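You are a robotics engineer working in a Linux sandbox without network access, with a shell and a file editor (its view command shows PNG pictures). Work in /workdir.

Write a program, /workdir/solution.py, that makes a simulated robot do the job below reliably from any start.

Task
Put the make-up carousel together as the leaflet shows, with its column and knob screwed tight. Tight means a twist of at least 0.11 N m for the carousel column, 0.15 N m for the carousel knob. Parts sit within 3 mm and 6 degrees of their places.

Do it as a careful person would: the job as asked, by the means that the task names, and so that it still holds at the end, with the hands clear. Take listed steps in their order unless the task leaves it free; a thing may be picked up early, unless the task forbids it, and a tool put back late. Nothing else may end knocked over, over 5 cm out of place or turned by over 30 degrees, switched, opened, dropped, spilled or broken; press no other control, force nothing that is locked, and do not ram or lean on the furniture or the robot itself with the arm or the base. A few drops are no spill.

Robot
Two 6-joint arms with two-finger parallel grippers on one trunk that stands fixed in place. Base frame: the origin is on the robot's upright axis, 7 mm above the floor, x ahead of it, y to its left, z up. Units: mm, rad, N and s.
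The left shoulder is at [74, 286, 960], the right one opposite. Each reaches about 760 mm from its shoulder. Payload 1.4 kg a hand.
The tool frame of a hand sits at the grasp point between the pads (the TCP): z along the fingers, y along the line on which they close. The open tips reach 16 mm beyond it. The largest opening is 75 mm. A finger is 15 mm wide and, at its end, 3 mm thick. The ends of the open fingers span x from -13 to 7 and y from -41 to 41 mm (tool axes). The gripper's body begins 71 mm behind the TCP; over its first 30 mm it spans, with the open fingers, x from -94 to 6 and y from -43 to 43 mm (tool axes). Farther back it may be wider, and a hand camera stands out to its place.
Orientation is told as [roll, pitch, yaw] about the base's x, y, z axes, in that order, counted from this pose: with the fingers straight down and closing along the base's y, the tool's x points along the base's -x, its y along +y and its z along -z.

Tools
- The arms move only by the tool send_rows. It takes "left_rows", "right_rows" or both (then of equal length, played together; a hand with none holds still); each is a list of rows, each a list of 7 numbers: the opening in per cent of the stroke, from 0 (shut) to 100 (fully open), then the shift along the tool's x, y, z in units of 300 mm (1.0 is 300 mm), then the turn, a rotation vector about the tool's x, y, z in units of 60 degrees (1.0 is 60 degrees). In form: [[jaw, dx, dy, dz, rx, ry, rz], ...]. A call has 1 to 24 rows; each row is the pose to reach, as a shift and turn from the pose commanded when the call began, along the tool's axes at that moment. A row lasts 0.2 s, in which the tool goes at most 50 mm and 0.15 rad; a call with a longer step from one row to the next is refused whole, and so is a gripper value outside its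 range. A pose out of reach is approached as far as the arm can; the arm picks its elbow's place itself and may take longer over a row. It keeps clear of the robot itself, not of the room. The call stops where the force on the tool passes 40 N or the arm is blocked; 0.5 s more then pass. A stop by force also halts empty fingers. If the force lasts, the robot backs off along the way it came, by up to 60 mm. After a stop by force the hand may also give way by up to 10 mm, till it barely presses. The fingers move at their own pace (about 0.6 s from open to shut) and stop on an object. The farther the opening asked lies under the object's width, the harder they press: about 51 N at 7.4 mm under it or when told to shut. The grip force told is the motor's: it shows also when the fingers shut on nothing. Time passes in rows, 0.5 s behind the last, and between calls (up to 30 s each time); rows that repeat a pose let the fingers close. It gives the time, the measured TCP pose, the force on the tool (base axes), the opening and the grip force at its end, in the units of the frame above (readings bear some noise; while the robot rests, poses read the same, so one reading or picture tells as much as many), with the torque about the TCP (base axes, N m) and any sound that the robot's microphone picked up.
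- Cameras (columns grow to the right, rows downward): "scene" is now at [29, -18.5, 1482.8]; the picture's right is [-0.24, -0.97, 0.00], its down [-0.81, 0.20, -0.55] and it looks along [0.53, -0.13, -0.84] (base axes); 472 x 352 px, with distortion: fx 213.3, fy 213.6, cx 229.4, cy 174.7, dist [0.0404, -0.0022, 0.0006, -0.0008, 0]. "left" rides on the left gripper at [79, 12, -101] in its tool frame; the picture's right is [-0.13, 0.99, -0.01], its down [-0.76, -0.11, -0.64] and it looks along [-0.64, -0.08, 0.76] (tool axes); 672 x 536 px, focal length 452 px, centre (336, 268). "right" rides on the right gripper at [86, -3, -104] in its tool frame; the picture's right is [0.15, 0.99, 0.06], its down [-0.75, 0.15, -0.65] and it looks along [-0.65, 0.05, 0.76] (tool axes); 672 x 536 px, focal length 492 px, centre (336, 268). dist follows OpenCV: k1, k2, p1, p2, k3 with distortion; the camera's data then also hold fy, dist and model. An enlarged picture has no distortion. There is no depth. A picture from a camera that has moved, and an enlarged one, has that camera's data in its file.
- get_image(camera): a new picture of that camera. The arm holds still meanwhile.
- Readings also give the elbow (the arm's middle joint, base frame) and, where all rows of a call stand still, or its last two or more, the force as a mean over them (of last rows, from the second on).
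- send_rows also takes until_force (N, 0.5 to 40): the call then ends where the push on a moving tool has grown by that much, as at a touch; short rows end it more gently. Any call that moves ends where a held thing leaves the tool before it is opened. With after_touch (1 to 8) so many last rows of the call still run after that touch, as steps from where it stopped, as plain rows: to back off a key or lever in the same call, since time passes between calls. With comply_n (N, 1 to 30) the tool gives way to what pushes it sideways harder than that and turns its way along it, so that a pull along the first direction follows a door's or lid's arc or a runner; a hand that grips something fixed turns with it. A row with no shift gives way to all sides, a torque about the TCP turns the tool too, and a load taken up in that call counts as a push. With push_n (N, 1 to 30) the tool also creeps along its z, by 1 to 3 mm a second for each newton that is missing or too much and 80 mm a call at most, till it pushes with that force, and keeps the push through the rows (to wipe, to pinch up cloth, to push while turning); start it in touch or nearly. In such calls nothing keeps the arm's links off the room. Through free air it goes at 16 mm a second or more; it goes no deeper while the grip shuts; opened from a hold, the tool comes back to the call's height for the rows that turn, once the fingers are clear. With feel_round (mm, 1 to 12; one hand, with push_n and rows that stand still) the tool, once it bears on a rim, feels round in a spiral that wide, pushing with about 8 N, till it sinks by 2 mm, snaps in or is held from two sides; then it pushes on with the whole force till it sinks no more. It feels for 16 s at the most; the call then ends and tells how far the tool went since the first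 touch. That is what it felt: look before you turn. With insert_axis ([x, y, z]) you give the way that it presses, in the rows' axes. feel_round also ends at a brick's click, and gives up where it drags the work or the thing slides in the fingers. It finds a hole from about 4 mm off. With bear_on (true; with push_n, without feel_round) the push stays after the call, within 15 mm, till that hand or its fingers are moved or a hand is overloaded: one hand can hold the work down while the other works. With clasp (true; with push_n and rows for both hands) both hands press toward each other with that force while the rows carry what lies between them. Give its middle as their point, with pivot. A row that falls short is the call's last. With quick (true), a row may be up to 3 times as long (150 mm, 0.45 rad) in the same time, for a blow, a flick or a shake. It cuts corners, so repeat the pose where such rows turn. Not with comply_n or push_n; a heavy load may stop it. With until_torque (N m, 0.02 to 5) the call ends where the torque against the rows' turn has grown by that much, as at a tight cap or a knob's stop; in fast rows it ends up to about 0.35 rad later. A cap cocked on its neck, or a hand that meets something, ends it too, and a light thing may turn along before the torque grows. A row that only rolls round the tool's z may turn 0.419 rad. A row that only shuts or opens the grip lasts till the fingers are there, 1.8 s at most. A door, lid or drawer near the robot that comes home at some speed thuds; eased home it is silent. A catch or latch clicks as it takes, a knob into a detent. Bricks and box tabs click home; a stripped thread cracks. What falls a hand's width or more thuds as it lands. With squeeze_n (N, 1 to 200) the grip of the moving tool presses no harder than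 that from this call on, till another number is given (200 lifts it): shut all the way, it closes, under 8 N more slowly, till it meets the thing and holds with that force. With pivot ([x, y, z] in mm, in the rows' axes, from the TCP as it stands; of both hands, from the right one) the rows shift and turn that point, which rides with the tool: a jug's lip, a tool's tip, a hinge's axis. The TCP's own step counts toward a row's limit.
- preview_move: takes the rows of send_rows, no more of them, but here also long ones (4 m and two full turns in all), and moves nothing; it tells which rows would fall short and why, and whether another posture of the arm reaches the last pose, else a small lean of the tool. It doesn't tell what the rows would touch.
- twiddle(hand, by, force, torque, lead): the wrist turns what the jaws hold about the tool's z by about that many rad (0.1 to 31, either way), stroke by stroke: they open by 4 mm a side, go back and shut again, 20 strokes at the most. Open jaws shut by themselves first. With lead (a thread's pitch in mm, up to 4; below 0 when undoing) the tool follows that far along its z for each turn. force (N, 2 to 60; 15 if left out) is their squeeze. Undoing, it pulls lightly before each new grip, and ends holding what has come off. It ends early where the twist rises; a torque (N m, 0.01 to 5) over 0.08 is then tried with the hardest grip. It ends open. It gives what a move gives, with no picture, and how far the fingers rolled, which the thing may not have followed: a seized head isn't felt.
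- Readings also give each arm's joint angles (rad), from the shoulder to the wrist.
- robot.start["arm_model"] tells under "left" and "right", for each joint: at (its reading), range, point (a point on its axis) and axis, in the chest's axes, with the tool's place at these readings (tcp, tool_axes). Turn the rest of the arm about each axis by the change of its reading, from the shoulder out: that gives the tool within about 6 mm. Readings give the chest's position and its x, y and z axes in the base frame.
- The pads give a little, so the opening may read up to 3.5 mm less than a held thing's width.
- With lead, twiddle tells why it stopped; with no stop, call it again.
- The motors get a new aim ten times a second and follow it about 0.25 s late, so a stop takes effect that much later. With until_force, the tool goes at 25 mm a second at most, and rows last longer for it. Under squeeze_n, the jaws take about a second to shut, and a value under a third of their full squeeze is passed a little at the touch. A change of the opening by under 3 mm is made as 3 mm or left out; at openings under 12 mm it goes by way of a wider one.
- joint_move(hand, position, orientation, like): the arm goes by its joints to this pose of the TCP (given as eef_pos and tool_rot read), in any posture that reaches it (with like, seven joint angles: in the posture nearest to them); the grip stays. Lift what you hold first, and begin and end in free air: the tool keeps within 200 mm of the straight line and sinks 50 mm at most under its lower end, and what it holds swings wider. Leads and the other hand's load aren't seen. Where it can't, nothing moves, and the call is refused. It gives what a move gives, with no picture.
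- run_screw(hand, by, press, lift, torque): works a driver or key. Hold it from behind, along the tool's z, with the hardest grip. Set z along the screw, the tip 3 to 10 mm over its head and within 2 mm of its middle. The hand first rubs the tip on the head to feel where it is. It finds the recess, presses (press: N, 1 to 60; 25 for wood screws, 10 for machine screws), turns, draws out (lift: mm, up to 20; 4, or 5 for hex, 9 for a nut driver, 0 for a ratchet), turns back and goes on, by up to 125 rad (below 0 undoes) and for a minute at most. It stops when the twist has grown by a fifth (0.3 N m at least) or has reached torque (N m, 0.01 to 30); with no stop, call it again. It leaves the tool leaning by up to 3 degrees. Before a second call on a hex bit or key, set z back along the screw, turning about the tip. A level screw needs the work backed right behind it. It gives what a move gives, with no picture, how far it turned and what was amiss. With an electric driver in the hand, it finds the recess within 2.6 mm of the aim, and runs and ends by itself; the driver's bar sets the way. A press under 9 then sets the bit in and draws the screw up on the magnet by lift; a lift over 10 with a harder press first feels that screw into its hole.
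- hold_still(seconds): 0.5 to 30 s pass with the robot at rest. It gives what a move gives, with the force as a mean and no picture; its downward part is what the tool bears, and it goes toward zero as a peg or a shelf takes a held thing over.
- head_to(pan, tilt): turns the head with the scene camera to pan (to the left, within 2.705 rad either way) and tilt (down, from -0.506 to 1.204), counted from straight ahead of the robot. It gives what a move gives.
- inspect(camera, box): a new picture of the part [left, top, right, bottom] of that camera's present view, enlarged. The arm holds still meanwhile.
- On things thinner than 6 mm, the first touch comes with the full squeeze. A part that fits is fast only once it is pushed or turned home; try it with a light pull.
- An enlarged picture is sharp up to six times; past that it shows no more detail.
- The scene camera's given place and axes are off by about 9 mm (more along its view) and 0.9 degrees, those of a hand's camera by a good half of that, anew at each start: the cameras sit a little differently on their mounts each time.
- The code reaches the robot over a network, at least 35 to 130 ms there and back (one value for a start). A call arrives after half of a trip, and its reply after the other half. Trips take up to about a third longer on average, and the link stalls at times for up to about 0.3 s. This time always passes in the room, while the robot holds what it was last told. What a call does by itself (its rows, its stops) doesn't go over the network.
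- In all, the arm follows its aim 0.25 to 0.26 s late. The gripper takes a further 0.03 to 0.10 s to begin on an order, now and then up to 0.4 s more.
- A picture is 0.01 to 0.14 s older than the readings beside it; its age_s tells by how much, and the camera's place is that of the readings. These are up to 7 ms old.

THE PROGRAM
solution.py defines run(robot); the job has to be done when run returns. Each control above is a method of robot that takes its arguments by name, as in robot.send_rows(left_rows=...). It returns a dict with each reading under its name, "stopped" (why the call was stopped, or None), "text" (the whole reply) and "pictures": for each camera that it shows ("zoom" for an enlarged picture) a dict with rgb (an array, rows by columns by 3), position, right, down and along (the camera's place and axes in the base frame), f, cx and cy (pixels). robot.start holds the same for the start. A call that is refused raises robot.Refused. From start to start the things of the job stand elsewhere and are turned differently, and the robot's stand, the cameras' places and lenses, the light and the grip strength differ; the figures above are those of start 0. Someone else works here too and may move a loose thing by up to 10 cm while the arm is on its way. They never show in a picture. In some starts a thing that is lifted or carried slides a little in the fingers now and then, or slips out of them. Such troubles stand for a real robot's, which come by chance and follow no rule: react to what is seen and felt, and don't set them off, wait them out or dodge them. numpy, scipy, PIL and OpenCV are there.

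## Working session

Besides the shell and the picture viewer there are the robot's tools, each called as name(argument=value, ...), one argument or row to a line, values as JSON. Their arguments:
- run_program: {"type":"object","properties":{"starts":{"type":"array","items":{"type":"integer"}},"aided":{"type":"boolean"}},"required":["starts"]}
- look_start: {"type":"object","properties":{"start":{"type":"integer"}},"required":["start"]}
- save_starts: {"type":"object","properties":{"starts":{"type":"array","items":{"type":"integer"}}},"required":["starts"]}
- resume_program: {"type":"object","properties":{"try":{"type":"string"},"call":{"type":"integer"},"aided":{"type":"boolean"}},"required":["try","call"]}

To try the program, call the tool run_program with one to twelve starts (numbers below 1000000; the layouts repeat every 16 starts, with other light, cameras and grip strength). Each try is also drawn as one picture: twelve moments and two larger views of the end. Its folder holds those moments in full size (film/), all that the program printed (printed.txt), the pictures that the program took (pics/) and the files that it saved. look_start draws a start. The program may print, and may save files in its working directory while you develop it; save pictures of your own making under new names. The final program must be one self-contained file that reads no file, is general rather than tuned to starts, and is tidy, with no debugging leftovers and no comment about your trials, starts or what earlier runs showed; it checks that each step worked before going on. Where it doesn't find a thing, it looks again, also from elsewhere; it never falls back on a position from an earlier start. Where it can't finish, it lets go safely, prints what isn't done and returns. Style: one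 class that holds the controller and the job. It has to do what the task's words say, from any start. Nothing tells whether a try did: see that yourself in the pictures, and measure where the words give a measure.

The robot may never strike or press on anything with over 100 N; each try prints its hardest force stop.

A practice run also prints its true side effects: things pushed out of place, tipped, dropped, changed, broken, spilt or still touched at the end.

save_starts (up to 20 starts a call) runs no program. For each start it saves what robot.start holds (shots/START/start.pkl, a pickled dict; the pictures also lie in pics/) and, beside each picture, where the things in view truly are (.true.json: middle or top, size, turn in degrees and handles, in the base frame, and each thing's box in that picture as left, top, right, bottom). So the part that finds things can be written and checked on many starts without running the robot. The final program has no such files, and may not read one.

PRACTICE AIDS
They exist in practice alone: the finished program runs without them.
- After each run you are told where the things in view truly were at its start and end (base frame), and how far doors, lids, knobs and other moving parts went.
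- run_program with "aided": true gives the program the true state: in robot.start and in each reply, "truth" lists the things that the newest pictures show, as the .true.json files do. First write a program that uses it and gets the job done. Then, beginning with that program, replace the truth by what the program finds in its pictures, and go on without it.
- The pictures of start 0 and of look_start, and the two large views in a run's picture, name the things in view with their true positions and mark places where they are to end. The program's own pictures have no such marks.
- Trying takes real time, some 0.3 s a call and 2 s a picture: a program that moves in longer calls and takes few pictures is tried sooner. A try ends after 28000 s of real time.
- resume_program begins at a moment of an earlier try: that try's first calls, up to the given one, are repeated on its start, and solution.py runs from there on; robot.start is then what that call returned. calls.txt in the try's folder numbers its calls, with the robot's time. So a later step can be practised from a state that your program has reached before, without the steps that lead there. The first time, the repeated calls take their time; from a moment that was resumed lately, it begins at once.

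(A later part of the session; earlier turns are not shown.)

```bash
cd /workdir && cat src/e_handling.py
```

```text
    # ------------------------------------------------------------ getting to know the scene

    def loose(self):
        return [part for part in self.known() if not (part.arm or part.fitted or part is self.holder)]

    def survey(self):
        """Clear the view of the table, check the loose parts and search for lost ones."""
        for arm in self.arms:
            self.park(arm)
        view = self.overview = self.table_view()
        self.look(view)
        self.find_carousel(view)
        self.forget_missing(view)
        self.map_table(view)
        self.find_all(view)
        self.map_table(view)

    def viewpoints(self, arm, point, distance=250):
        """The hand poses, in free air, from which its camera looks at a point."""
        yaw, tilt, roll = np.multiply(grid(range(0, 360, 15), range(-45, 20, 15), (-25, 0, 25)), DEG)
        poses = (shift(*point) @ turn("z", yaw) @ turn("x", roll) @ TOOL_DOWN @ turn("y", -tilt)
                 @ shift(*-arm.mount[:3] @ (0, 0, distance, 1)))
        return poses[np.isfinite(self.approach_costs(arm, poses, STROKE, away=-40 * ABOVE))]

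    def calibrate(self, arm):
        """Learn an arm's errors from pictures of its fingers, and of the parts in many postures."""
        points = sorted((self.middle(part) for part in self.known() if part.kind != "divider"),
                        key=lambda point: length(point[:2] - arm.base[:2, 3]))
        poses = np.vstack([self.viewpoints(arm, point, 280) for point in points[:5]])
        elbows = self.joints_at(arm, poses)[:, 2]
        poses = poses[elbows >= min(np.median(elbows), 0.9)]
        joints = self.joints_at(arm, poses) * (2, 1, 1, 1, 1.5, 0.7)
        novelty = 9 - length(joints - joints.mean(0))
        for opening in (STROKE * share for share in (0.15, 0.5, 1, 1, 1, 1)):
            chosen = novelty.argmax()
            novelty = np.minimum(novelty, length(joints - joints[chosen]))
            changed, arm.jaw = arm.jaw != opening, opening
            self.travel(arm, poses[chosen])
            view = self.hand_view(arm)
            if changed:
                self.observe_fingers(view)
            self.look(view)
        self.park(arm)

    def reach_to(self, points):
        """How far points lie from each arm's upright axis."""
        return np.array([length(points[..., :2] - arm.base[:2, 3]) for arm in self.arms])

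    def nearest_arm(self, part):
        return self.arms[self.reach_to(self.middle(part)).argmin()]

    def room_beside(self, part, points):
        """How far spots on the table lie from a part."""
        middle = self.middle(part)
        if self.where(part)[2, 2] > 0.7 and len(part.shape.tubes):
            return length(points[:, :2] - middle[:2]) - part.shape.radius * self.scale
        return self.distance(part, points * (1, 1, 0) + middle * UP)

    def choose_spot(self):
        """Choose where to build: on the table, near both arms, with few parts in the way."""
        x, y = grid(np.arange(370, 600, 8), np.arange(-240, 200, 8))
        spots = np.c_[x, y, 0 * x]
        radius = self.lower.shape.radius * self.scale
        reach = self.reach_to(spots)
        cost = (reach[1] + 0.6 * reach[0] + 2 * np.maximum(reach.max(0) - 560, 0)
                + 30 * np.maximum(radius - 12 - on_map(self.table_room, spots), 0)
                + 30 * np.maximum(radius + 15 - on_map(self.free_room, spots), 0))
        for part in self.known():
            if part is not self.foot:
                overlap = np.maximum(radius + 15 - self.room_beside(part, spots), 0)
                cost += 30 * overlap if part.kind in ("holder", "divider") else 25 * (overlap > 0)
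        return spots[cost.argmin()]

    def room_for(self, part, spots, ignored=(), standing=False):
        """How much bare table would be left round a part at each of the spots."""
        room = np.min([on_map(self.table_room, spots), on_map(self.free_room, spots),
                       ball_gaps(np.c_[spots[:, :2], 0 * spots[:, :2]], self.reserved)]
                      + [self.room_beside(other, spots) for other in self.known()
                         if other not in (part, *ignored)], 0)
        return room - max(part.shape.radius, part.shape.height / (4 if standing else 2)) * self.scale

    def free_spots(self, part, standing=False):
        """A few bare spots that a part fits on: handy for either arm, and for both."""
        x, y = grid(np.arange(320, 700, 10), np.arange(-500, 500, 10))
        spots = np.c_[x, y, 0 * x]
        room = self.room_for(part, spots, (), standing)
        cost = 2 * np.maximum(50 - room, 0) + 100 * np.maximum(12 - room, 0)
        reach = abs(self.reach_to(spots) - 400)
        return spots[[(cost + way).argmin() for way in (*reach, reach.max(0))]]

    # ------------------------------------------------------------ handling

    def resting_places(self, part):
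        """Poses in which a part can be left on the table for a while."""
        places = shift(*self.free_spots(part).T)
        if part.shape.colour == "gold" or (part.kind == "cup" and self.where(part)[2, 2] < 0.7):
            lying = places[:, None] @ self.rest_poses(part, TOPPLED if part.kind == "cup" else USUAL)[::4]
            places = np.r_[places, shift(*self.free_spots(part, True).T), lying.reshape(-1, 4, 4)]
        return places

    def grips_here(self, part):
        """The grips of the first style that gets at a part where it is, and their costs."""
        for rank, style in enumerate(STYLES[part.kind]):
            grips = self.grips(part, style)
            costs = self.grip_costs(part, self.where(part)[None], grips)[:, 0] + 8 * rank
            if np.isfinite(costs.min()):
                break
        return grips, costs

    def take(self, part, goals):
        """Get hold of a part so that it can be set at one of the goals.

        A part out of reach is dragged nearer. Where no grip serves both ends, the
        part is first set down on the table in a handier way; a divider, which
        wouldn't stand there, is passed to the other hand.
        """
        for _ in range(9):
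            if not part.arm:
                self.fetch(part, goals)
            elif np.isfinite(self.placings(part, goals)[1].min()):
                return
            elif part.kind == "divider":
                self.hand_over(part, goals)
            else:
                self.set_down(part, self.resting_places(part))
        raise RuntimeError(f"no grip brings the {part.kind} to its place")

    def fetch(self, part, goals):
        """Pick a part up for one of the goals, or else move it so that this can be done."""
        if part.doubted:
            self.examine(part)
        grips, here = self.grips_here(part)
        if np.isinf(here.min()):
            return self.tow(part)
        onward = there = self.grip_costs(part, goals, grips).min((1, 3))
        if part.kind == "divider":
            return self.pick(part, grips, here + np.minimum(there, 9)[..., None])
        rests = self.resting_places(part)
        between = self.grip_costs(part, rests, grips).min(3)
        for _ in range(3):
            ahead = (between + onward[:, None]).min((0, 2)) + REGRASP_COST
            onward = np.minimum(there, (between + ahead[:, None]).min(1))
        costs = (between + here.min(2)[:, None]).min((0, 2)) + ahead
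        if (here.min(2) + there).min() < costs.min():
            return self.pick(part, grips, here + there[..., None])
        if np.isinf(costs.min()):
            return self.tow(part)
        self.pick(part, grips, here + between[:, costs.argmin(), :, None])
        return self.set_down(part, rests[ahead < ahead[costs.argmin()] + 0.5])

    def views_of(self, part, arm):
        """Views of a part: from the head, then from a hand's camera on ever new sides."""
        yield self.head_view(self.middle(part))
        poses = self.viewpoints(arm, self.middle(part))
        eyes, novelty = (poses @ arm.mount)[:, :3, 3], np.inf
        for _ in range(min(3, len(poses))):
            novelty = np.minimum(novelty, length(eyes - (self.hand(arm) @ arm.mount)[:3, 3]))
            arm.jaw = STROKE
            self.travel(arm, poses[(novelty + eyes[:, 2]).argmax()])
            yield self.hand_view(arm)
        self.park(arm)
        yield self.head_view(self.middle(part))

    def examine(self, part):
        """Look from several sides at a part whose pose is in doubt; it may even lie on a foreign thing."""
        arm = self.nearest_arm(part)
        self.park(self.other(arm))
        if part.kind != "divider" and self.doubts(part):
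            self.loosen(part, (15, 15, 12, 0.08, 0.08, 0.05))
        seen = []
        for view in self.views_of(part, arm):
            self.look(view)
            seen.append(part.seen)
            if part.seen and part.kind == "divider":
                self.observe_top(view, part)
        part.marked, part.doubted = True, False
        if seen.count(True) <= seen.count(False) + 2 * (part.way == PROPPED):
            self.distrust(part)
            raise RuntimeError(f"the {part.kind} isn't as it seemed")

    def distrust(self, part):
        """Give up the place of a part that may have been mistaken, and search anew."""
        self.mistakes.append((part.kind, self.middle(part)))
        self.lose(part)
        self.search(part.kind)

    def towing_holds(self, part, step):
        """Where the fingertips can drag, push or roll a part: point, opening, cost and their own step."""
        middle, pose, way = self.middle(part), self.where(part), unit(step)
        frame = pose @ turn("z", np.arctan2(step[1], step[0]) - heading(pose))
        rear = ((middle - apply(pose, np.vstack(part.shape.pieces) * self.scale)) @ way).max()
        yield np.r_[middle[:2], max(0.7 * middle[2], 9)] - (rear + 14) * way, 0, 5, step
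        for *point, opening in TOWS.get(part.kind, ()):
            yield apply(frame, self.scale * np.array([point]))[0], opening, 0, step
        for z, cost in ROLLS.get(part.kind, ()) if abs(pose[2, 2]) < 0.3 else ():
            top = pose[:3] @ (0, 0, z * self.scale, 1) + part.shape.radius * self.scale * UP
            yield top + 2 * UP - 24 * way, 0, cost, 48 * way - 4 * UP

    def towing_hand(self, part, step, ignored):
        """The best arm, hand pose, opening and stroke for moving a part by a step, if any."""
        middle, axis = self.middle(part), self.where(part)[:3, 2]
        yaw, tilt, roll = np.multiply(grid(range(-40, 41, 10), np.r_[0:30:10, 30:79:2],
                                           range(-105, 106, 15)), DEG)
        plans = []
        for arm, (point, opening, cost, stroke) in itertools.product(self.arms, self.towing_holds(part, step)):
            x, y = middle[:2] - arm.base[:2, 3]
            hands = (shift(*point) @ turn("z", np.arctan2(y, x) + yaw) @ TOOL_DOWN @ turn("y", -tilt)
                     @ turn("z", roll) @ shift(z=-11.5))
            skew = np.arcsin(abs(hands[:, :3, 1] @ axis).clip(0, 1))
            # A lying part that is pinched askew near its end rolls out of the fingers.
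            bite = ((part.shape.height / 2 - length(point - middle)) * np.cos(skew)
                    - part.shape.radius * np.sin(skew))
            costs = (self.approach_costs(arm, hands, opening, (self.other(arm), *ignored)) + cost
                     + np.sin(skew) ** 2 + hands[:, 2, 1] ** 2 + (opening > 0) * np.clip(2 - bite / 5, 0, 3))
            good = np.isfinite(costs)
            for share in (0.3, 0.6, 1):
                costs[good] += 0.3 * self.pose_costs(arm, shift(*share * stroke) @ hands[good], opening,
                                                     (self.other(arm), part, *ignored))
            plans.append((costs.min(), arm, hands[costs.argmin()], opening, stroke))
        best = min(plans, key=lambda plan: plan[0])
        return best[1:] if np.isfinite(best[0]) else None

    def plan_tow(self, part):
        """How to bring a part nearer or into the open: its lane, and what the hand does."""
        middle = self.middle(part)
        steps = (spins(24)[:, None] @ shift([45, 70, 95]))[..., :3, 3].reshape(-1, 3)
        handy = [other for other in self.movable(part) if self.reach_to(self.middle(other)).min() < 570]
        now, cleared = (sum(3 * np.maximum(10 - self.room_for(part, middle + share * steps, ignored), 0)
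                            for share in (0.5, 1)) for ignored in ((), handy))
        costs = (np.maximum(self.reach_to(middle + steps).min(0), 450) + np.minimum(now, cleared + 55)
                 + 0.3 * np.maximum(60 - self.room_for(part, middle + steps, handy), 0))
        for k in np.argsort(costs)[:16]:
            lane = np.c_[middle + np.outer((0.5, 1), steps[k]), [part.shape.radius * self.scale + 15] * 2]
            lane = lane[:2 * (now[k] > cleared[k] + 55)]
            plan = self.towing_hand(part, steps[k], self.standing_in(lane, part))
            if plan:
                return lane, *plan
        self.distrust(part)
        raise RuntimeError(f"the {part.kind} is out of reach")

    def tow(self, part):
        lane, arm, hand, opening, step = self.plan_tow(part)
        grip = inverse(self.where(part)) @ hand
        self.clear_ground(lane, part)
        self.park(self.other(arm))
        self.reach_for(arm, part, grip, opening)
        self.nudge(arm, (step[2] - 8) * UP)
        self.set_jaw(arm, 0, 12)
        self.move(arm, shift(*step[:2]) @ self.hand(arm), 5)
        self.put(part, shift(*step[:2]) @ self.where(part), 2 * NUDGED)
        self.back_off(arm, opening)
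        self.survey()
        if part.pose is None:
            raise RuntimeError(f"the {part.kind} was lost from sight")

    def pick(self, part, grips, costs):
        """Pick a part up with the cheapest arm and grip."""
        side, way, spin = np.unravel_index(costs.argmin(), costs.shape)
        arm, style, grip = self.arms[side], grips.style, grips.poses[way, spin]
        square = grips.poses[way, spin - spin % len(style.rolls)]
        self.park(self.other(arm))
        part.doubted = part.kind == "divider" or self.mishaps > 1
        self.reach_for(arm, part, grip, self.opening_for(style))
        if spin % len(style.rolls):
            self.swing_up(arm, part, grip @ inverse(square))
        self.close_on(arm, part, square, style)
        hand = self.hand(arm)
        for height, pace in ((8, 3), (20, 4), (RISE, 12)):
            self.move(arm, shift(z=height) @ hand, pace)
        self.check_hold(part)
        if part.kind == "divider" and style is not OVER_TOP[0]:
            self.present(part)

    def swing_up(self, arm, part, change):
        """Raise a leaning divider about its far edge, till it is in line with the fingers round it."""
        before = self.middle(part)
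        self.put(part, self.where(part) @ change, SLIPPED, arm=arm, frame=self.hand(arm))
        self.set_jaw(arm, 0, 2)
        self.nudge(arm, 2.4 * (before - self.middle(part)))

    def reach_for(self, arm, part, grip, opening, away=RISE * ABOVE):
        """Bring the open fingers round a part, watching it on the way."""
        planned = self.where(part)
        arm.jaw = STROKE
        self.travel(arm, backed_off(planned @ grip, away))
        for share in (0.45, 0):
            self.look(self.hand_view(arm))
            self.confirm(part)
            pose = backed_off(self.where(part) @ grip, share * away)
            if length((self.where(part) - planned)[:3, 3]) > 15 or self.shortfall(arm, pose) > 5:
                raise RuntimeError(f"the {part.kind} has moved")
            if share:
                self.set_jaw(arm, opening)
            self.move(arm, pose, 10)
            self.settle(arm, pose, 0.8 if part.kind == "divider" else 1.5)
            if length((pose - self.hand(arm))[:3, 3]) > 8 + 10 * share:
                raise RuntimeError(f"the fingers don't get to the {part.kind}")

    def close_on(self, arm, part, grip, style):
        """Shut the fingers on a part, which centres it between them."""
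        if style is EDGE_TO_EDGE:
            self.nudge(arm, -7 * UP)
        # Shutting slowly spares the holder a jolt, which would topple the other dividers.
        if part.kind == "divider":
            self.set_jaw(arm, 0, 2)
        self.set_jaw(arm, 0, style.squeeze)
        width = style.width * self.scale
        if not 0.85 * width - 1.6 < arm.opening < 1.1 * width + 3:
            raise RuntimeError(f"the fingers missed the {part.kind}")
        hand, pose = self.hand(arm), self.where(part)
        closing, centre = (pose @ grip)[:3, [1, 3]].T
        across = hand[:3, 1] * (hand[:3, 1] @ (hand[:3, 3] - centre))
        self.put(part, shift(*across) @ swing(closing, hand[:3, 1], centre) @ pose,
                 (0.7, 0.25, 0.7, 0.015, 0.03, 0.01), arm=arm, frame=hand, kept=(1, 0, 1, 0, 1, 0))
        part.style, part.doubted = style, False

    def still_held(self, part):
        return part.arm.opening > 0.5 * part.style.width - 0.6

    def check_hold(self, part, carrier=None, slip=0.1):
        """See that a part still sits in the fingers, and how; and how it stands to its carrier."""
        if not self.still_held(part):
            raise RuntimeError(f"the {part.kind} slipped out of the fingers")
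        self.loosen(part, slip * SLIPPED, self.hand(part.arm))
        self.look(self.hand_view(part.arm))
        part_seen, carrier_seen = part.seen, carrier and carrier.seen
        self.look(self.head_view(self.middle(part)), [part, carrier] if carrier else [part])
        if carrier and carrier.seen is False and not carrier_seen:
            raise RuntimeError(f"the {carrier.kind} isn't where it should be")
        if carrier and {part_seen, part.seen} - {None} == {False} and part.kind != "divider":
            raise RuntimeError(f"the {part.kind} has shifted in the fingers")

    def poses_in_air(self, part, *points):
        """Poses of a part, turned every way, with its middle at one of the points."""
        turns = np.tile(np.eye(4), (1500, 1, 1))
        turns[:, :3, :3] = Rotation.from_quat(self.random.normal(size=(1500, 4))).as_matrix()
        return (shift(*np.transpose(points))[:, None] @ turns
                @ shift(z=-part.shape.height / 2)).reshape(-1, 4, 4)

    def present(self, part):
        """Turn a held divider's face to the head camera, to see how it sits in the fingers."""
        arm, eye = part.arm, self.locate_camera(self.overview)[0][:3, 3]
        point = np.array([420, 230 * arm.side, 170])
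        poses = self.poses_in_air(part, point)
        hands = poses @ inverse(part.pose)
        costs = (self.pose_costs(arm, hands, arm.opening)
                 + 0.5 * length(turn_vector(inverse(self.hand(arm)) @ hands)))
        balls = self.moving_balls(arm, arm.opening)
        for k in np.flatnonzero(np.isfinite(costs)):
            hidden = hidden_by_balls(move_balls(hands[k], balls), apply(poses[k], part.shape.inside), eye)
            costs[k] += 8 * hidden.mean() - 5 * min(abs(poses[k, :3, 1] @ unit(eye - point)), 0.7)
        self.travel(arm, hands[costs.argmin()])
        self.loosen(part, SLIPPED, self.hand(arm))
        view = self.head_view(point)
        if self.observe(view, part):
            self.observe_top(view, part)

    def plan_hand_over(self, part, goals):
        """Where to hold a divider out, and the grip and style in which the other hand takes it."""
        giver, taker = part.arm, self.other(part.arm)
        holding = move_balls(inverse(part.pose), self.moving_balls(giver, self.opening_for(part.style)))

        def apart(grip, opening):
            return ball_gaps(move_balls(grip, self.moving_balls(taker, opening)), holding).min()

        options, plans = [], []
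        for style in (*OVER_TOP[:2], OVER_SIDE):
            grips = self.grips(part, style)
            there = self.grip_costs(part, goals, grips)[int(taker.side < 0)].min((0, 2))
            for way, spin in np.ndindex(grips.poses.shape[:2]):
                grip = grips.poses[way, spin]
                gap = min(apart(grip, self.opening_for(style)),
                          apart(backed_off(grip, RISE * ALONG), STROKE) - ARMS_APART)
                # A grip that doesn't serve the goals should leave the top free for the next.
                if gap > 3:
                    options.append((min(there[way], 9 + grip[2, 3] / 20) + 10 / gap, grip, style))
        poses = self.poses_in_air(part, (400, 0, 230), (400, -90, 230), (400, 90, 230))
        giving = self.approach_costs(giver, poses @ inverse(part.pose), STROKE, (taker,), RISE * ALONG)
        poses, giving = poses[np.isfinite(giving)], giving[np.isfinite(giving)]
        for cost, grip, style in sorted(options, key=lambda option: option[0])[:30]:
            costs = giving + self.approach_costs(taker, poses @ grip, STROKE, (giver, part), RISE * ALONG)
            if np.isfinite(costs.min()):
                plans.append((cost + costs.min(), poses[costs.argmin()], grip, style))
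        if not plans:
            raise RuntimeError("the divider can't be passed to the other hand")
        return min(plans, key=lambda plan: plan[0])[1:]

    def hand_over(self, part, goals):
        giver, taker, opening = part.arm, self.other(part.arm), self.opening_for(part.style)
        pose, grip, style = self.plan_hand_over(part, goals)
        self.travel(giver, pose @ inverse(part.pose))
        self.reach_for(taker, part, grip, self.opening_for(style), RISE * ALONG)
        self.close_on(taker, part, grip, style)
        self.back_off(giver, opening, RISE * ALONG)
        self.park(giver)
        self.present(part)

    def placings(self, part, goals):
        """All poses that put a held part at one of the goals, and how awkward each is."""
        goals = (goals[:, None] @ part.style.spins).reshape(-1, 4, 4)
        hands = shift(z=3) @ goals @ inverse(part.pose)
        return goals, self.holding_costs(part, goals, hands) + self.approach_costs(
            part.arm, hands, self.opening_for(part.style), away=(RISE - 6) * ABOVE)

    def bring_over(self, part, goals, height):
        """Carry a held part to above the handiest of the goals; gives that goal."""
        goals, costs = self.placings(part, goals)
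        if np.isinf(costs.min()):
            raise RuntimeError(f"the {part.kind} can't be put in place as it is held")
        self.travel(part.arm, shift(z=height) @ goals[costs.argmin()] @ inverse(part.pose))
        return goals[costs.argmin()]

    def steer(self, part, pose, tolerance=None, pace=10):
        """Move a held part to a pose; with a tolerance, till its origin is that near."""
        self.move(part.arm, pose @ inverse(part.pose), pace)
        if tolerance:
            self.settle(part.arm, pose @ inverse(part.pose), tolerance, pose[:3, 3])

    def back_off(self, arm, opening, away=(RISE - 5) * ABOVE):
        """Stop pushing, open the fingers so far and draw them away."""
        self.relax(arm)
        self.set_jaw(arm, opening)
        self.move(arm, backed_off(self.hand(arm), away), 10)

    def let_go(self, part, pose, spreads, parent=None):
        """Take the hand from a part that is to stay at about this pose, and look at it."""
        arm = part.arm
        self.put(part, pose, spreads, parent)
        self.back_off(arm, self.opening_for(part.style))
        self.set_jaw(arm, STROKE)
        self.look(self.hand_view(arm))

    def set_down(self, part, goals):
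        """Set a held part on the table, at one of the goals or a little short of it."""
        for _ in range(2):
            if np.isinf(self.placings(part, goals)[1].min()):
                goals = shift(*10 * unit(part.arm.base[:2, 3] - goals[:, :2, 3]).T) @ goals
        goal = self.bring_over(part, goals, RISE)
        self.check_hold(part)
        self.steer(part, shift(z=8) @ goal, 3)
        self.steer(part, shift(z=-8) @ goal, pace=3)
        pose = shift(*(self.where(part) - goal)[:2, 3]) @ goal
        self.let_go(part, pose, (2, 2, 0.1, 0.003, 0.003, 0.03))

    def set_aside(self, part):
        """Move a part to a bare spot, resting as it does now."""
        pose = shift(*-self.middle(part)[:2]) @ self.where(part)
        turns = spins(8 if pose[2, 2] < 0.7 or part.shape.fold > 1 else 1)
        goals = (shift(*self.free_spots(part).T)[:, None] @ turns @ pose).reshape(-1, 4, 4)
        self.take(part, goals)
        self.set_down(part, goals)

    def movable(self, but=None):
        """The parts that may be set aside when they are in the way."""
        return [part for part in self.loose() if part.kind != "divider" and part is not but]

    def standing_in(self, balls, but=None):
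        """The movable parts that stand in or under some balls."""
        return [part for part in self.movable(but)
                if len(balls) and (self.room_beside(part, balls[:, :3]) < balls[:, 3]).any()]

    def clear_ground(self, balls, but=None):
        """Set aside what stands in or under some balls."""
        for part in self.standing_in(balls, but):
            self.reserved = np.r_[self.reserved[:1], balls * (1, 1, 0, 1)]
            self.set_aside(part)
        self.reserved = self.reserved[:1]
```

View /workdir/tmp/b.png

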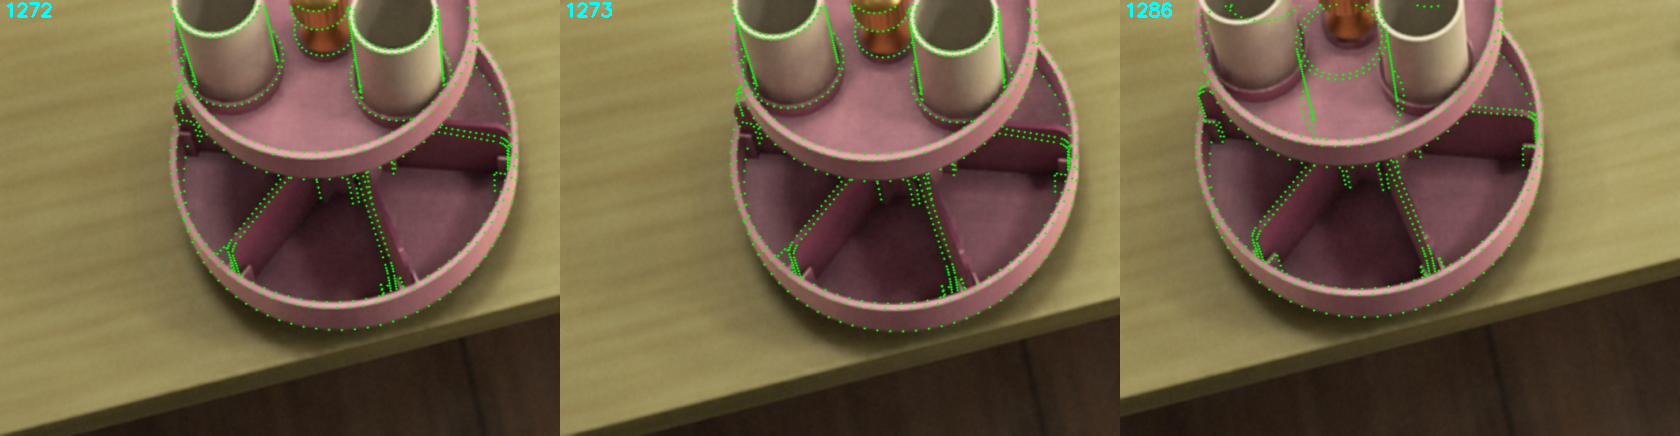

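View /workdir/tmp/a.png

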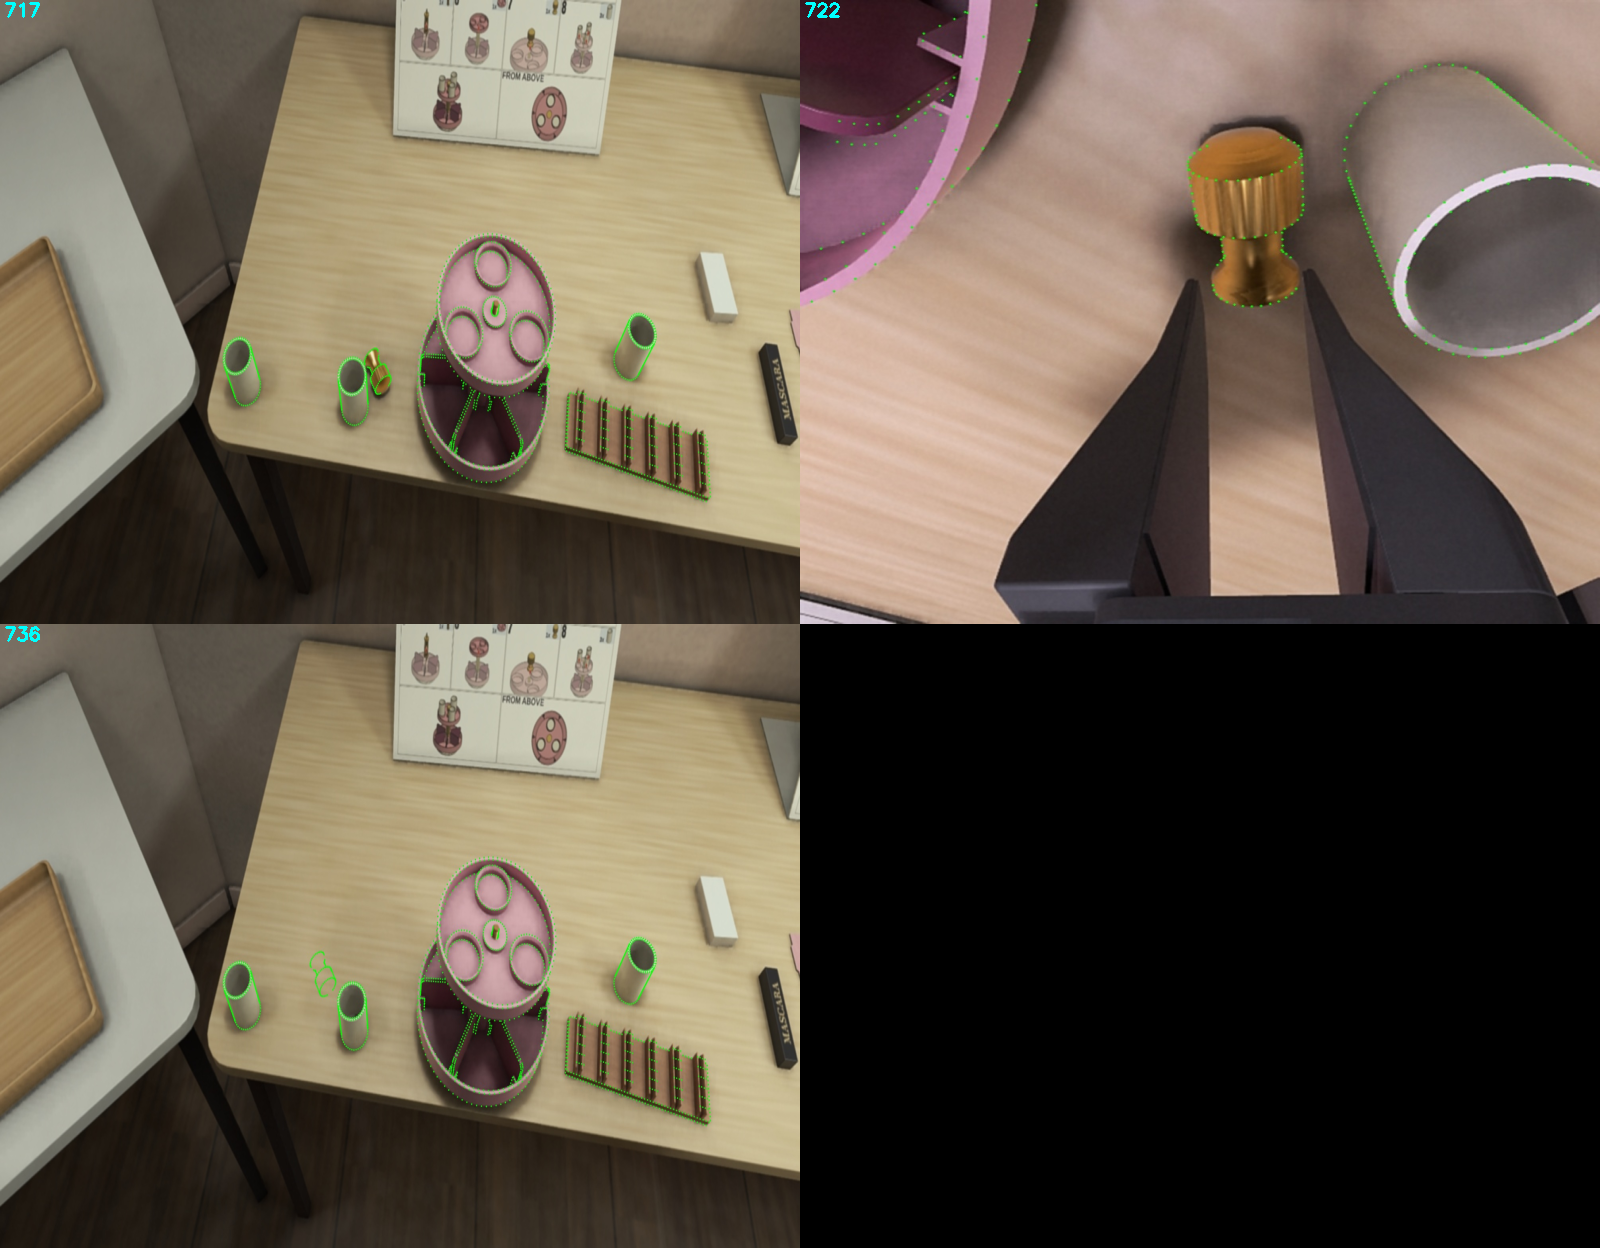

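```bash
cd /workdir && grep -n "kno\|tow" runs/043_start128/log.txt | awk -F: '{print $2":"$3}' | grep -v "look" | cut -c1-160 | head -30; grep "look H" runs/043_start128/log.txt | grep -o "^ *[0-9]* \|kno[^ ]*" | tr '\n' ' ' | cut -c1-1200; grep -n "TOWS\|ROLLS" -A3 src/a_geometry.py | head -30
```

```text
 695  918 lay_on knob:
 695  918  take knob #1:
 695  918   tow knob:
 696  929    reach_for left knob [-24.8   2.3  63.2] 0:
 717  954   tow knob:
 717  954    reach_for left knob [-11.5  -0.   13.9] 25:
 736  986    RAISE RuntimeError('the knob was lost from sight'):
 736  986 PRINT Trouble: the knob was lost from sight.
 742  986   found knob [0, 1, 2] 2s:
 742  986 lay_on knob:
 748  986   found knob [0, 1, 2] 2s:
 748  986  search knob:
 750 1002   found knob [0, 1, 2] 2s:
 753 1011   found knob [0, 1, 2] 4s:
 757 1025   found knob [0, 1, 2] 1s:
 760 1033   found knob [0, 1, 2] 1s:
 763 1042   found knob [0, 1, 2] 1s:
 766 1051   found knob [0, 1, 2] 1s:
 769 1061   found knob [0, 1, 2] 1s:
 772 1070   found knob [0, 1, 2] 1s:
 775 1078   found knob [0, 1, 2] 1s:
 778 1088   found knob [0, 1, 2] 1s:
 782 1101   found knob [0, 1, 2] 2s:
 784 1105   found knob [0, 1, 2] 1s:
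 784 1105  RAISE RuntimeError('a knob is nowhere to be seen'):
 784 1105 PRINT Trouble: a knob is nowhere to be seen.
 791 1110 lay_on knob:
 797 1110  search knob:
 831 1210  RAISE RuntimeError('a knob is nowhere to be seen'):
 831 1210 PRINT Trouble: a knob is nowhere to be seen.
   9    47  kno70   62    66    89    92   114   117   137   141   146   177   180   183   216   219   222   267   270   273   311   314   318   356   360   365   410   413   416   432   455   458   462   495   499   520   523   527   536   543  kno61  658  kno66  670   673   676   717  kno67(11.3,13d)  736  kno!16  742   748   791   797   839   845   879  kno!33  887  kno!11  901  kno!25(1.8,0d)  907   947   953   984  kno48(12.8,20d)  992  kno41(9.2,0d) 1031  
549:TOWS = {
550-    "ring": [(0, 0, 13, 0)],
551-    "lower tier": [(60, 0, 14, 0)],
552-    "upper tier": [(x, y, 12, 0) for x in (36, 48) for y in (-16, 0, 16)],
--
558:ROLLS = {"column": [(20, 2), (42, 1.9), (66, 2)], "knob": [(30, 4.5)], "cup": [(30, 4.5)]}
```

```bash
cd /workdir && grep -H " tow " runs/0{37,38,39,42,43}_start*/log.txt | awk '{gsub("runs/","",$1); gsub("/log.txt:","",$1); print $1,$NF}' | uniq -c | tr '\n' ';' | sed 's/  */ /g'; echo; sed -n '/def grips/,$p' src/d_motion.py; ls runs/043_start128/cp*
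```

```text
 3 037_start1000 knob; 1 037_start1003 column; 1 037_start1008 knob; 1 037_start1009 tier; 1 037_start1027 column; 1 037_start1027 cup; 1 037_start10271005 cup; 1 037_start10271030 cup; 1 037_start10271074 cup; 1 037_start10271118 cup; 1 037_start10271125 cup; 1 037_start10271131 cup; 1 037_start10271137 cup; 1 037_start10271143 cup; 1 037_start10271149 cup; 1 037_start1064 knob; 15 037_start1079 tier; 5 038_start1010 ring; 1 038_start1014 ring; 1 038_start1017 knob; 1 038_start1018 tier; 1 038_start1018 knob; 2 038_start1019 column; 1 038_start1056 knob; 1 038_start1061 knob; 1 039_start101 knob; 1 039_start1010 tier; 2 039_start1019 column; 1 039_start102 ring; 1 039_start104 knob; 1 039_start106 tier; 1 039_start106 knob; 8 039_start107 column; 1 042_start1101097 cup; 1 042_start1101113 cup; 1 042_start1101148 cup; 1 042_start1101168 cup; 1 042_start1101193 cup; 1 042_start112 knob; 2 042_start113 tier; 1 042_start113 knob; 1 042_start114 tier; 1 042_start115 column; 1 042_start118 ring; 1 042_start123 column; 1 043_start1261301 divider; 2 043_start128 knob; 2 043_start129 tier; 1 043_start130 tier; 2 043_start130 knob; 2 043_start131 column; 2 043_start136 knob; 1 043_start138 tier; 1 043_start138 knob;
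    def grips(self, part, style):
        """The hand's poses on a part, in its frame, by way and by spin or roll; and the ways' costs."""
        ways = self.scaled(style.contacts)[:, None] @ style.rolls @ style.hands[:, None]
        balls = move_balls(ways, self.moving_balls(self.arms[0], self.opening_for(style)))
        gaps = self.scale * distance_to(part.shape, balls[..., :3].reshape(-1, 3) / self.scale)
        clear = (gaps.reshape(balls.shape[:-1]) > balls[..., 3]).all((2, 3))
        poses = style.spins[:, None] @ ways[clear][:, None]
        return Record(style=style, poses=poses.reshape(clear.sum(), -1, 4, 4),
                      costs=(style.costs * clear)[clear])

    def opening_for(self, style):
        return min(style.opening * self.scale, STROKE)

    def holding_costs(self, part, poses, hands):
        """How awkward it is to hold a part so; the way onto a stud has to be well in sight."""
        return lean_costs(hands) + sight_costs(hands) * (part.shape.colour == "gold") * (poses[..., 2, 3] > 40)

    def grip_costs(self, part, poses, grips):
        """The costs of grips on a part at some poses, by arm, pose, way and spin."""
        hands = poses[:, None, None] @ grips.poses
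        return grips.costs[:, None] + self.holding_costs(part, poses[:, None, None], hands) + [
            self.approach_costs(arm, hands, self.opening_for(grips.style), (part, self.other(arm)))
            for arm in self.arms]

    def clear_way(self, arm, pose):
        """Joint angles along a way to a hand pose that keeps arm and load clear; and how clear.

        A load is carried low and away from the table's rim.
        """
        if joint_room(self.joints_at(arm, pose)) < -JOINT_SPARE:
            raise RuntimeError(f"the {arm.name} arm doesn't reach that far")
        balls, load = self.moving_balls(arm, max(arm.opening, arm.jaw)), self.held(arm)
        if load:
            skin = np.r_[thinned(np.vstack(load.shape.pieces), 90), load.shape.inside[:20]]
            balls = np.r_[balls, np.c_[apply(load.pose, skin * self.scale), np.full(len(skin), 2)]]
        base = self.floor()[0] @ arm.base
        ends = np.array([arm.joints, joints_for(arm.base, self.reading_for(arm, pose))])
        errors = joints_for(base, np.array([self.hand(arm), pose])) - ends
        share = np.linspace(0, 1, 33)
        eased = share ** 2 * (3 - 2 * share)
        blend = np.c_[1 - eased, eased]
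        bumps = np.c_[4 * share * (1 - share), 12 * share * (1 - share) ** 4, 12 * share ** 4 * (1 - share)]
        best, detours = None, LOADED_DETOURS if load else EMPTY_DETOURS
        for effort in range(300):
            detour = (detours[effort] if effort < len(detours) else best.detour
                      + self.random.normal(0, 0.2, (3, 6)) * (self.random.random((3, 6)) < 0.25))
            way = (blend @ ends + bumps @ detour).clip(JOINT_LOW, JOINT_HIGH)
            frames = joint_frames(base, way + blend @ errors)
            gaps = self.gaps(arm, np.concatenate(
                [move_balls(frames[-1], balls), arm_balls(frames)], 1)).min(1)
            wanted = np.minimum(gaps[0] + 80 * share, max(gaps[-1], -8) + 80 * (1 - share))
            lack = np.maximum(np.minimum(wanted, 25) - gaps, 0)
            if load:
                inland = on_map(self.table_room, frames[-1][:, :3, 3]).clip(0)
                lack += 0.2 * np.maximum(min(inland[0], inland[-1], 80) - inland, 0)
            cost = length(lack) + 5 * np.linalg.norm(detour)
            if not best or cost < best.cost:
                best = Record(cost=cost, detour=detour, way=way, gaps=gaps, lack=lack.max(),
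                              clear=(gaps > np.minimum(wanted, 8) - 4).all())
            if best.lack < 2 + effort / 30 and best.clear:
                break
        if not best.clear:
            raise RuntimeError(f"the {arm.name} arm has no clear way")
        return best.way, best.gaps

    # ------------------------------------------------------------ moving

    def play(self, arm, poses, **options):
        """Send the tool through poses, given as its motors would read them."""
        way = [arm.aim]
        for pose in (within_reach(arm.base, pose) for pose in poses):
            step = inverse(way[-1]) @ pose
            rows = max(length(step[:3, 3]) / 48, length(turn_vector(step)) / 0.145)
            way += list(straight(way[-1], pose, int(rows) + 1))
        for first in range(1, len(way), 24):
            some = np.array(way[first:first + 24])
            steps = inverse(arm.aim) @ some
            rows = np.c_[np.full(len(some), min(100 * arm.jaw / STROKE, 100)),
                         steps[:, :3, 3] / 300, turn_vector(steps) / (60 * DEG)]
            self.note(self.robot.send_rows(**{arm.name + "_rows": rows.tolist()}, **options))
            arm.aim = arm.read if self.reply["stopped"] else some[-1]
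            # Fingers that slide round a fitted part are told as having lost it.
            if "held thing" in str(self.reply["stopped"]) and not self.held(arm):
                return
            if self.reply["stopped"]:
                raise RuntimeError(f"the {arm.name} arm was stopped: {self.reply['stopped']}")
            if "out of reach" in self.reply["text"] or length((arm.aim - arm.read)[:3, 3]) > 90:
                self.stay(arm)
                raise RuntimeError(f"the {arm.name} arm fell short")

    def stay(self, arm):
        """Make the pose that an arm has got to its aim."""
        arm.aim = arm.read
        position, orientation, like = (self.reply[f"{arm.name}_{reading}"]
                                       for reading in ("eef_pos", "tool_rot", "joint angles"))
        with contextlib.suppress(self.robot.Refused):
            self.note(self.robot.joint_move(hand=arm.name, position=position,
                                            orientation=orientation, like=like))

    def relax(self, arm):
        self.play(arm, straight(arm.aim, arm.read, 2))

    def set_jaw(self, arm, opening, squeeze=200):
        arm.jaw = opening
        self.play(arm, [arm.aim], squeeze_n=squeeze)

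    def travel(self, arm, pose):
        """Take the hand to a pose by a clear way, slowly at its ends and close to things."""
        way, gaps = self.clear_way(arm, pose)
        if self.held(arm):
            way += joints_for(arm.base, arm.aim) - arm.joints
        poses = joint_frames(arm.base, way)[-1]
        steps = inverse(poses[:-1]) @ poses[1:]
        sizes = np.maximum(length(steps[:, :3, 3]) / 44, length(turn_vector(steps)) / 0.135)
        rows = np.r_[0, np.cumsum(sizes / np.clip(np.minimum(gaps[:-1], gaps[1:]) / 50, 0.3, 1))]
        count = np.arange(1, int(rows[-1]) + 4)
        done = np.cumsum(np.minimum(count, count[::-1]).clip(None, 3))
        joints = np.transpose([np.interp(done / done[-1] * rows[-1], rows, each) for each in way.T])
        self.play(arm, joint_frames(arm.base, joints)[-1])

    def move(self, arm, pose, pace=15):
        """Go straight to a pose, by pace mm a row, allowing for the lag that the arm has now."""
        goal = self.reading_for(arm, pose) @ inverse(arm.read) @ arm.aim
        self.play(arm, straight(arm.aim, goal, int(length((goal - arm.aim)[:3, 3]) / pace) + 1))

    def nudge(self, arm, *steps):
        """Shift the hand's aim slowly by one step after the other."""
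        way = [arm.aim]
        for step in steps:
            way += list(straight(way[-1], shift(*step) @ way[-1], int(length(step) / 2.5) + 1))
        self.play(arm, way[1:])

    def wiggle(self, arm, radius):
        """Circle the hand's aim outward to a radius and back to where it was."""
        share = np.arange(1, 25) / 24
        radii, angles = radius * np.sin(np.pi * share), 6 * np.pi * share
        self.play(arm, shift(radii * np.cos(angles), radii * np.sin(angles)) @ arm.aim)

    def settle(self, arm, pose, tolerance=1.0, point=None):
        """Nudge the hand till a point that goes with it (the TCP if none) is in place, or it sticks."""
        local = np.r_[0, 0, 0, 1] if point is None else inverse(pose) @ np.r_[point, 1]
        lag = arm.aim - arm.read
        for _ in range(10):
            hand = self.hand(arm)
            miss = (pose - hand)[:3] @ local
            if length((arm.aim - arm.read - lag)[:3, 3]) > 10:
                break
            if length(turn_vector(inverse(pose) @ hand)) > 0.016:
                self.move(arm, pose, 3)
            elif length(miss * (1, 1, 0.4)) > tolerance:
                self.play(arm, [shift(*miss * np.clip(length(miss) / 5, 0.55, 0.9)) @ arm.aim])
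            else:
                break

    def park(self, arm):
        pose = (self.floor()[0] @ shift(170, 560 * arm.side, 1000)
                @ turn("z", 65 * DEG * arm.side) @ TOOL_DOWN)
        if length((pose - self.hand(arm))[:3, 3]) > 40:
            self.travel(arm, pose)
runs/043_start128/cp1024.pkl
runs/043_start128/cp1031.pkl
runs/043_start128/cp124.pkl
runs/043_start128/cp162.pkl
runs/043_start128/cp198.pkl
runs/043_start128/cp246.pkl
runs/043_start128/cp290.pkl
runs/043_start128/cp339.pkl
runs/043_start128/cp384.pkl
runs/043_start128/cp432.pkl
runs/043_start128/cp47.pkl
runs/043_start128/cp480.pkl
runs/043_start128/cp541.pkl
runs/043_start128/cp658.pkl
runs/043_start128/cp695.pkl
```

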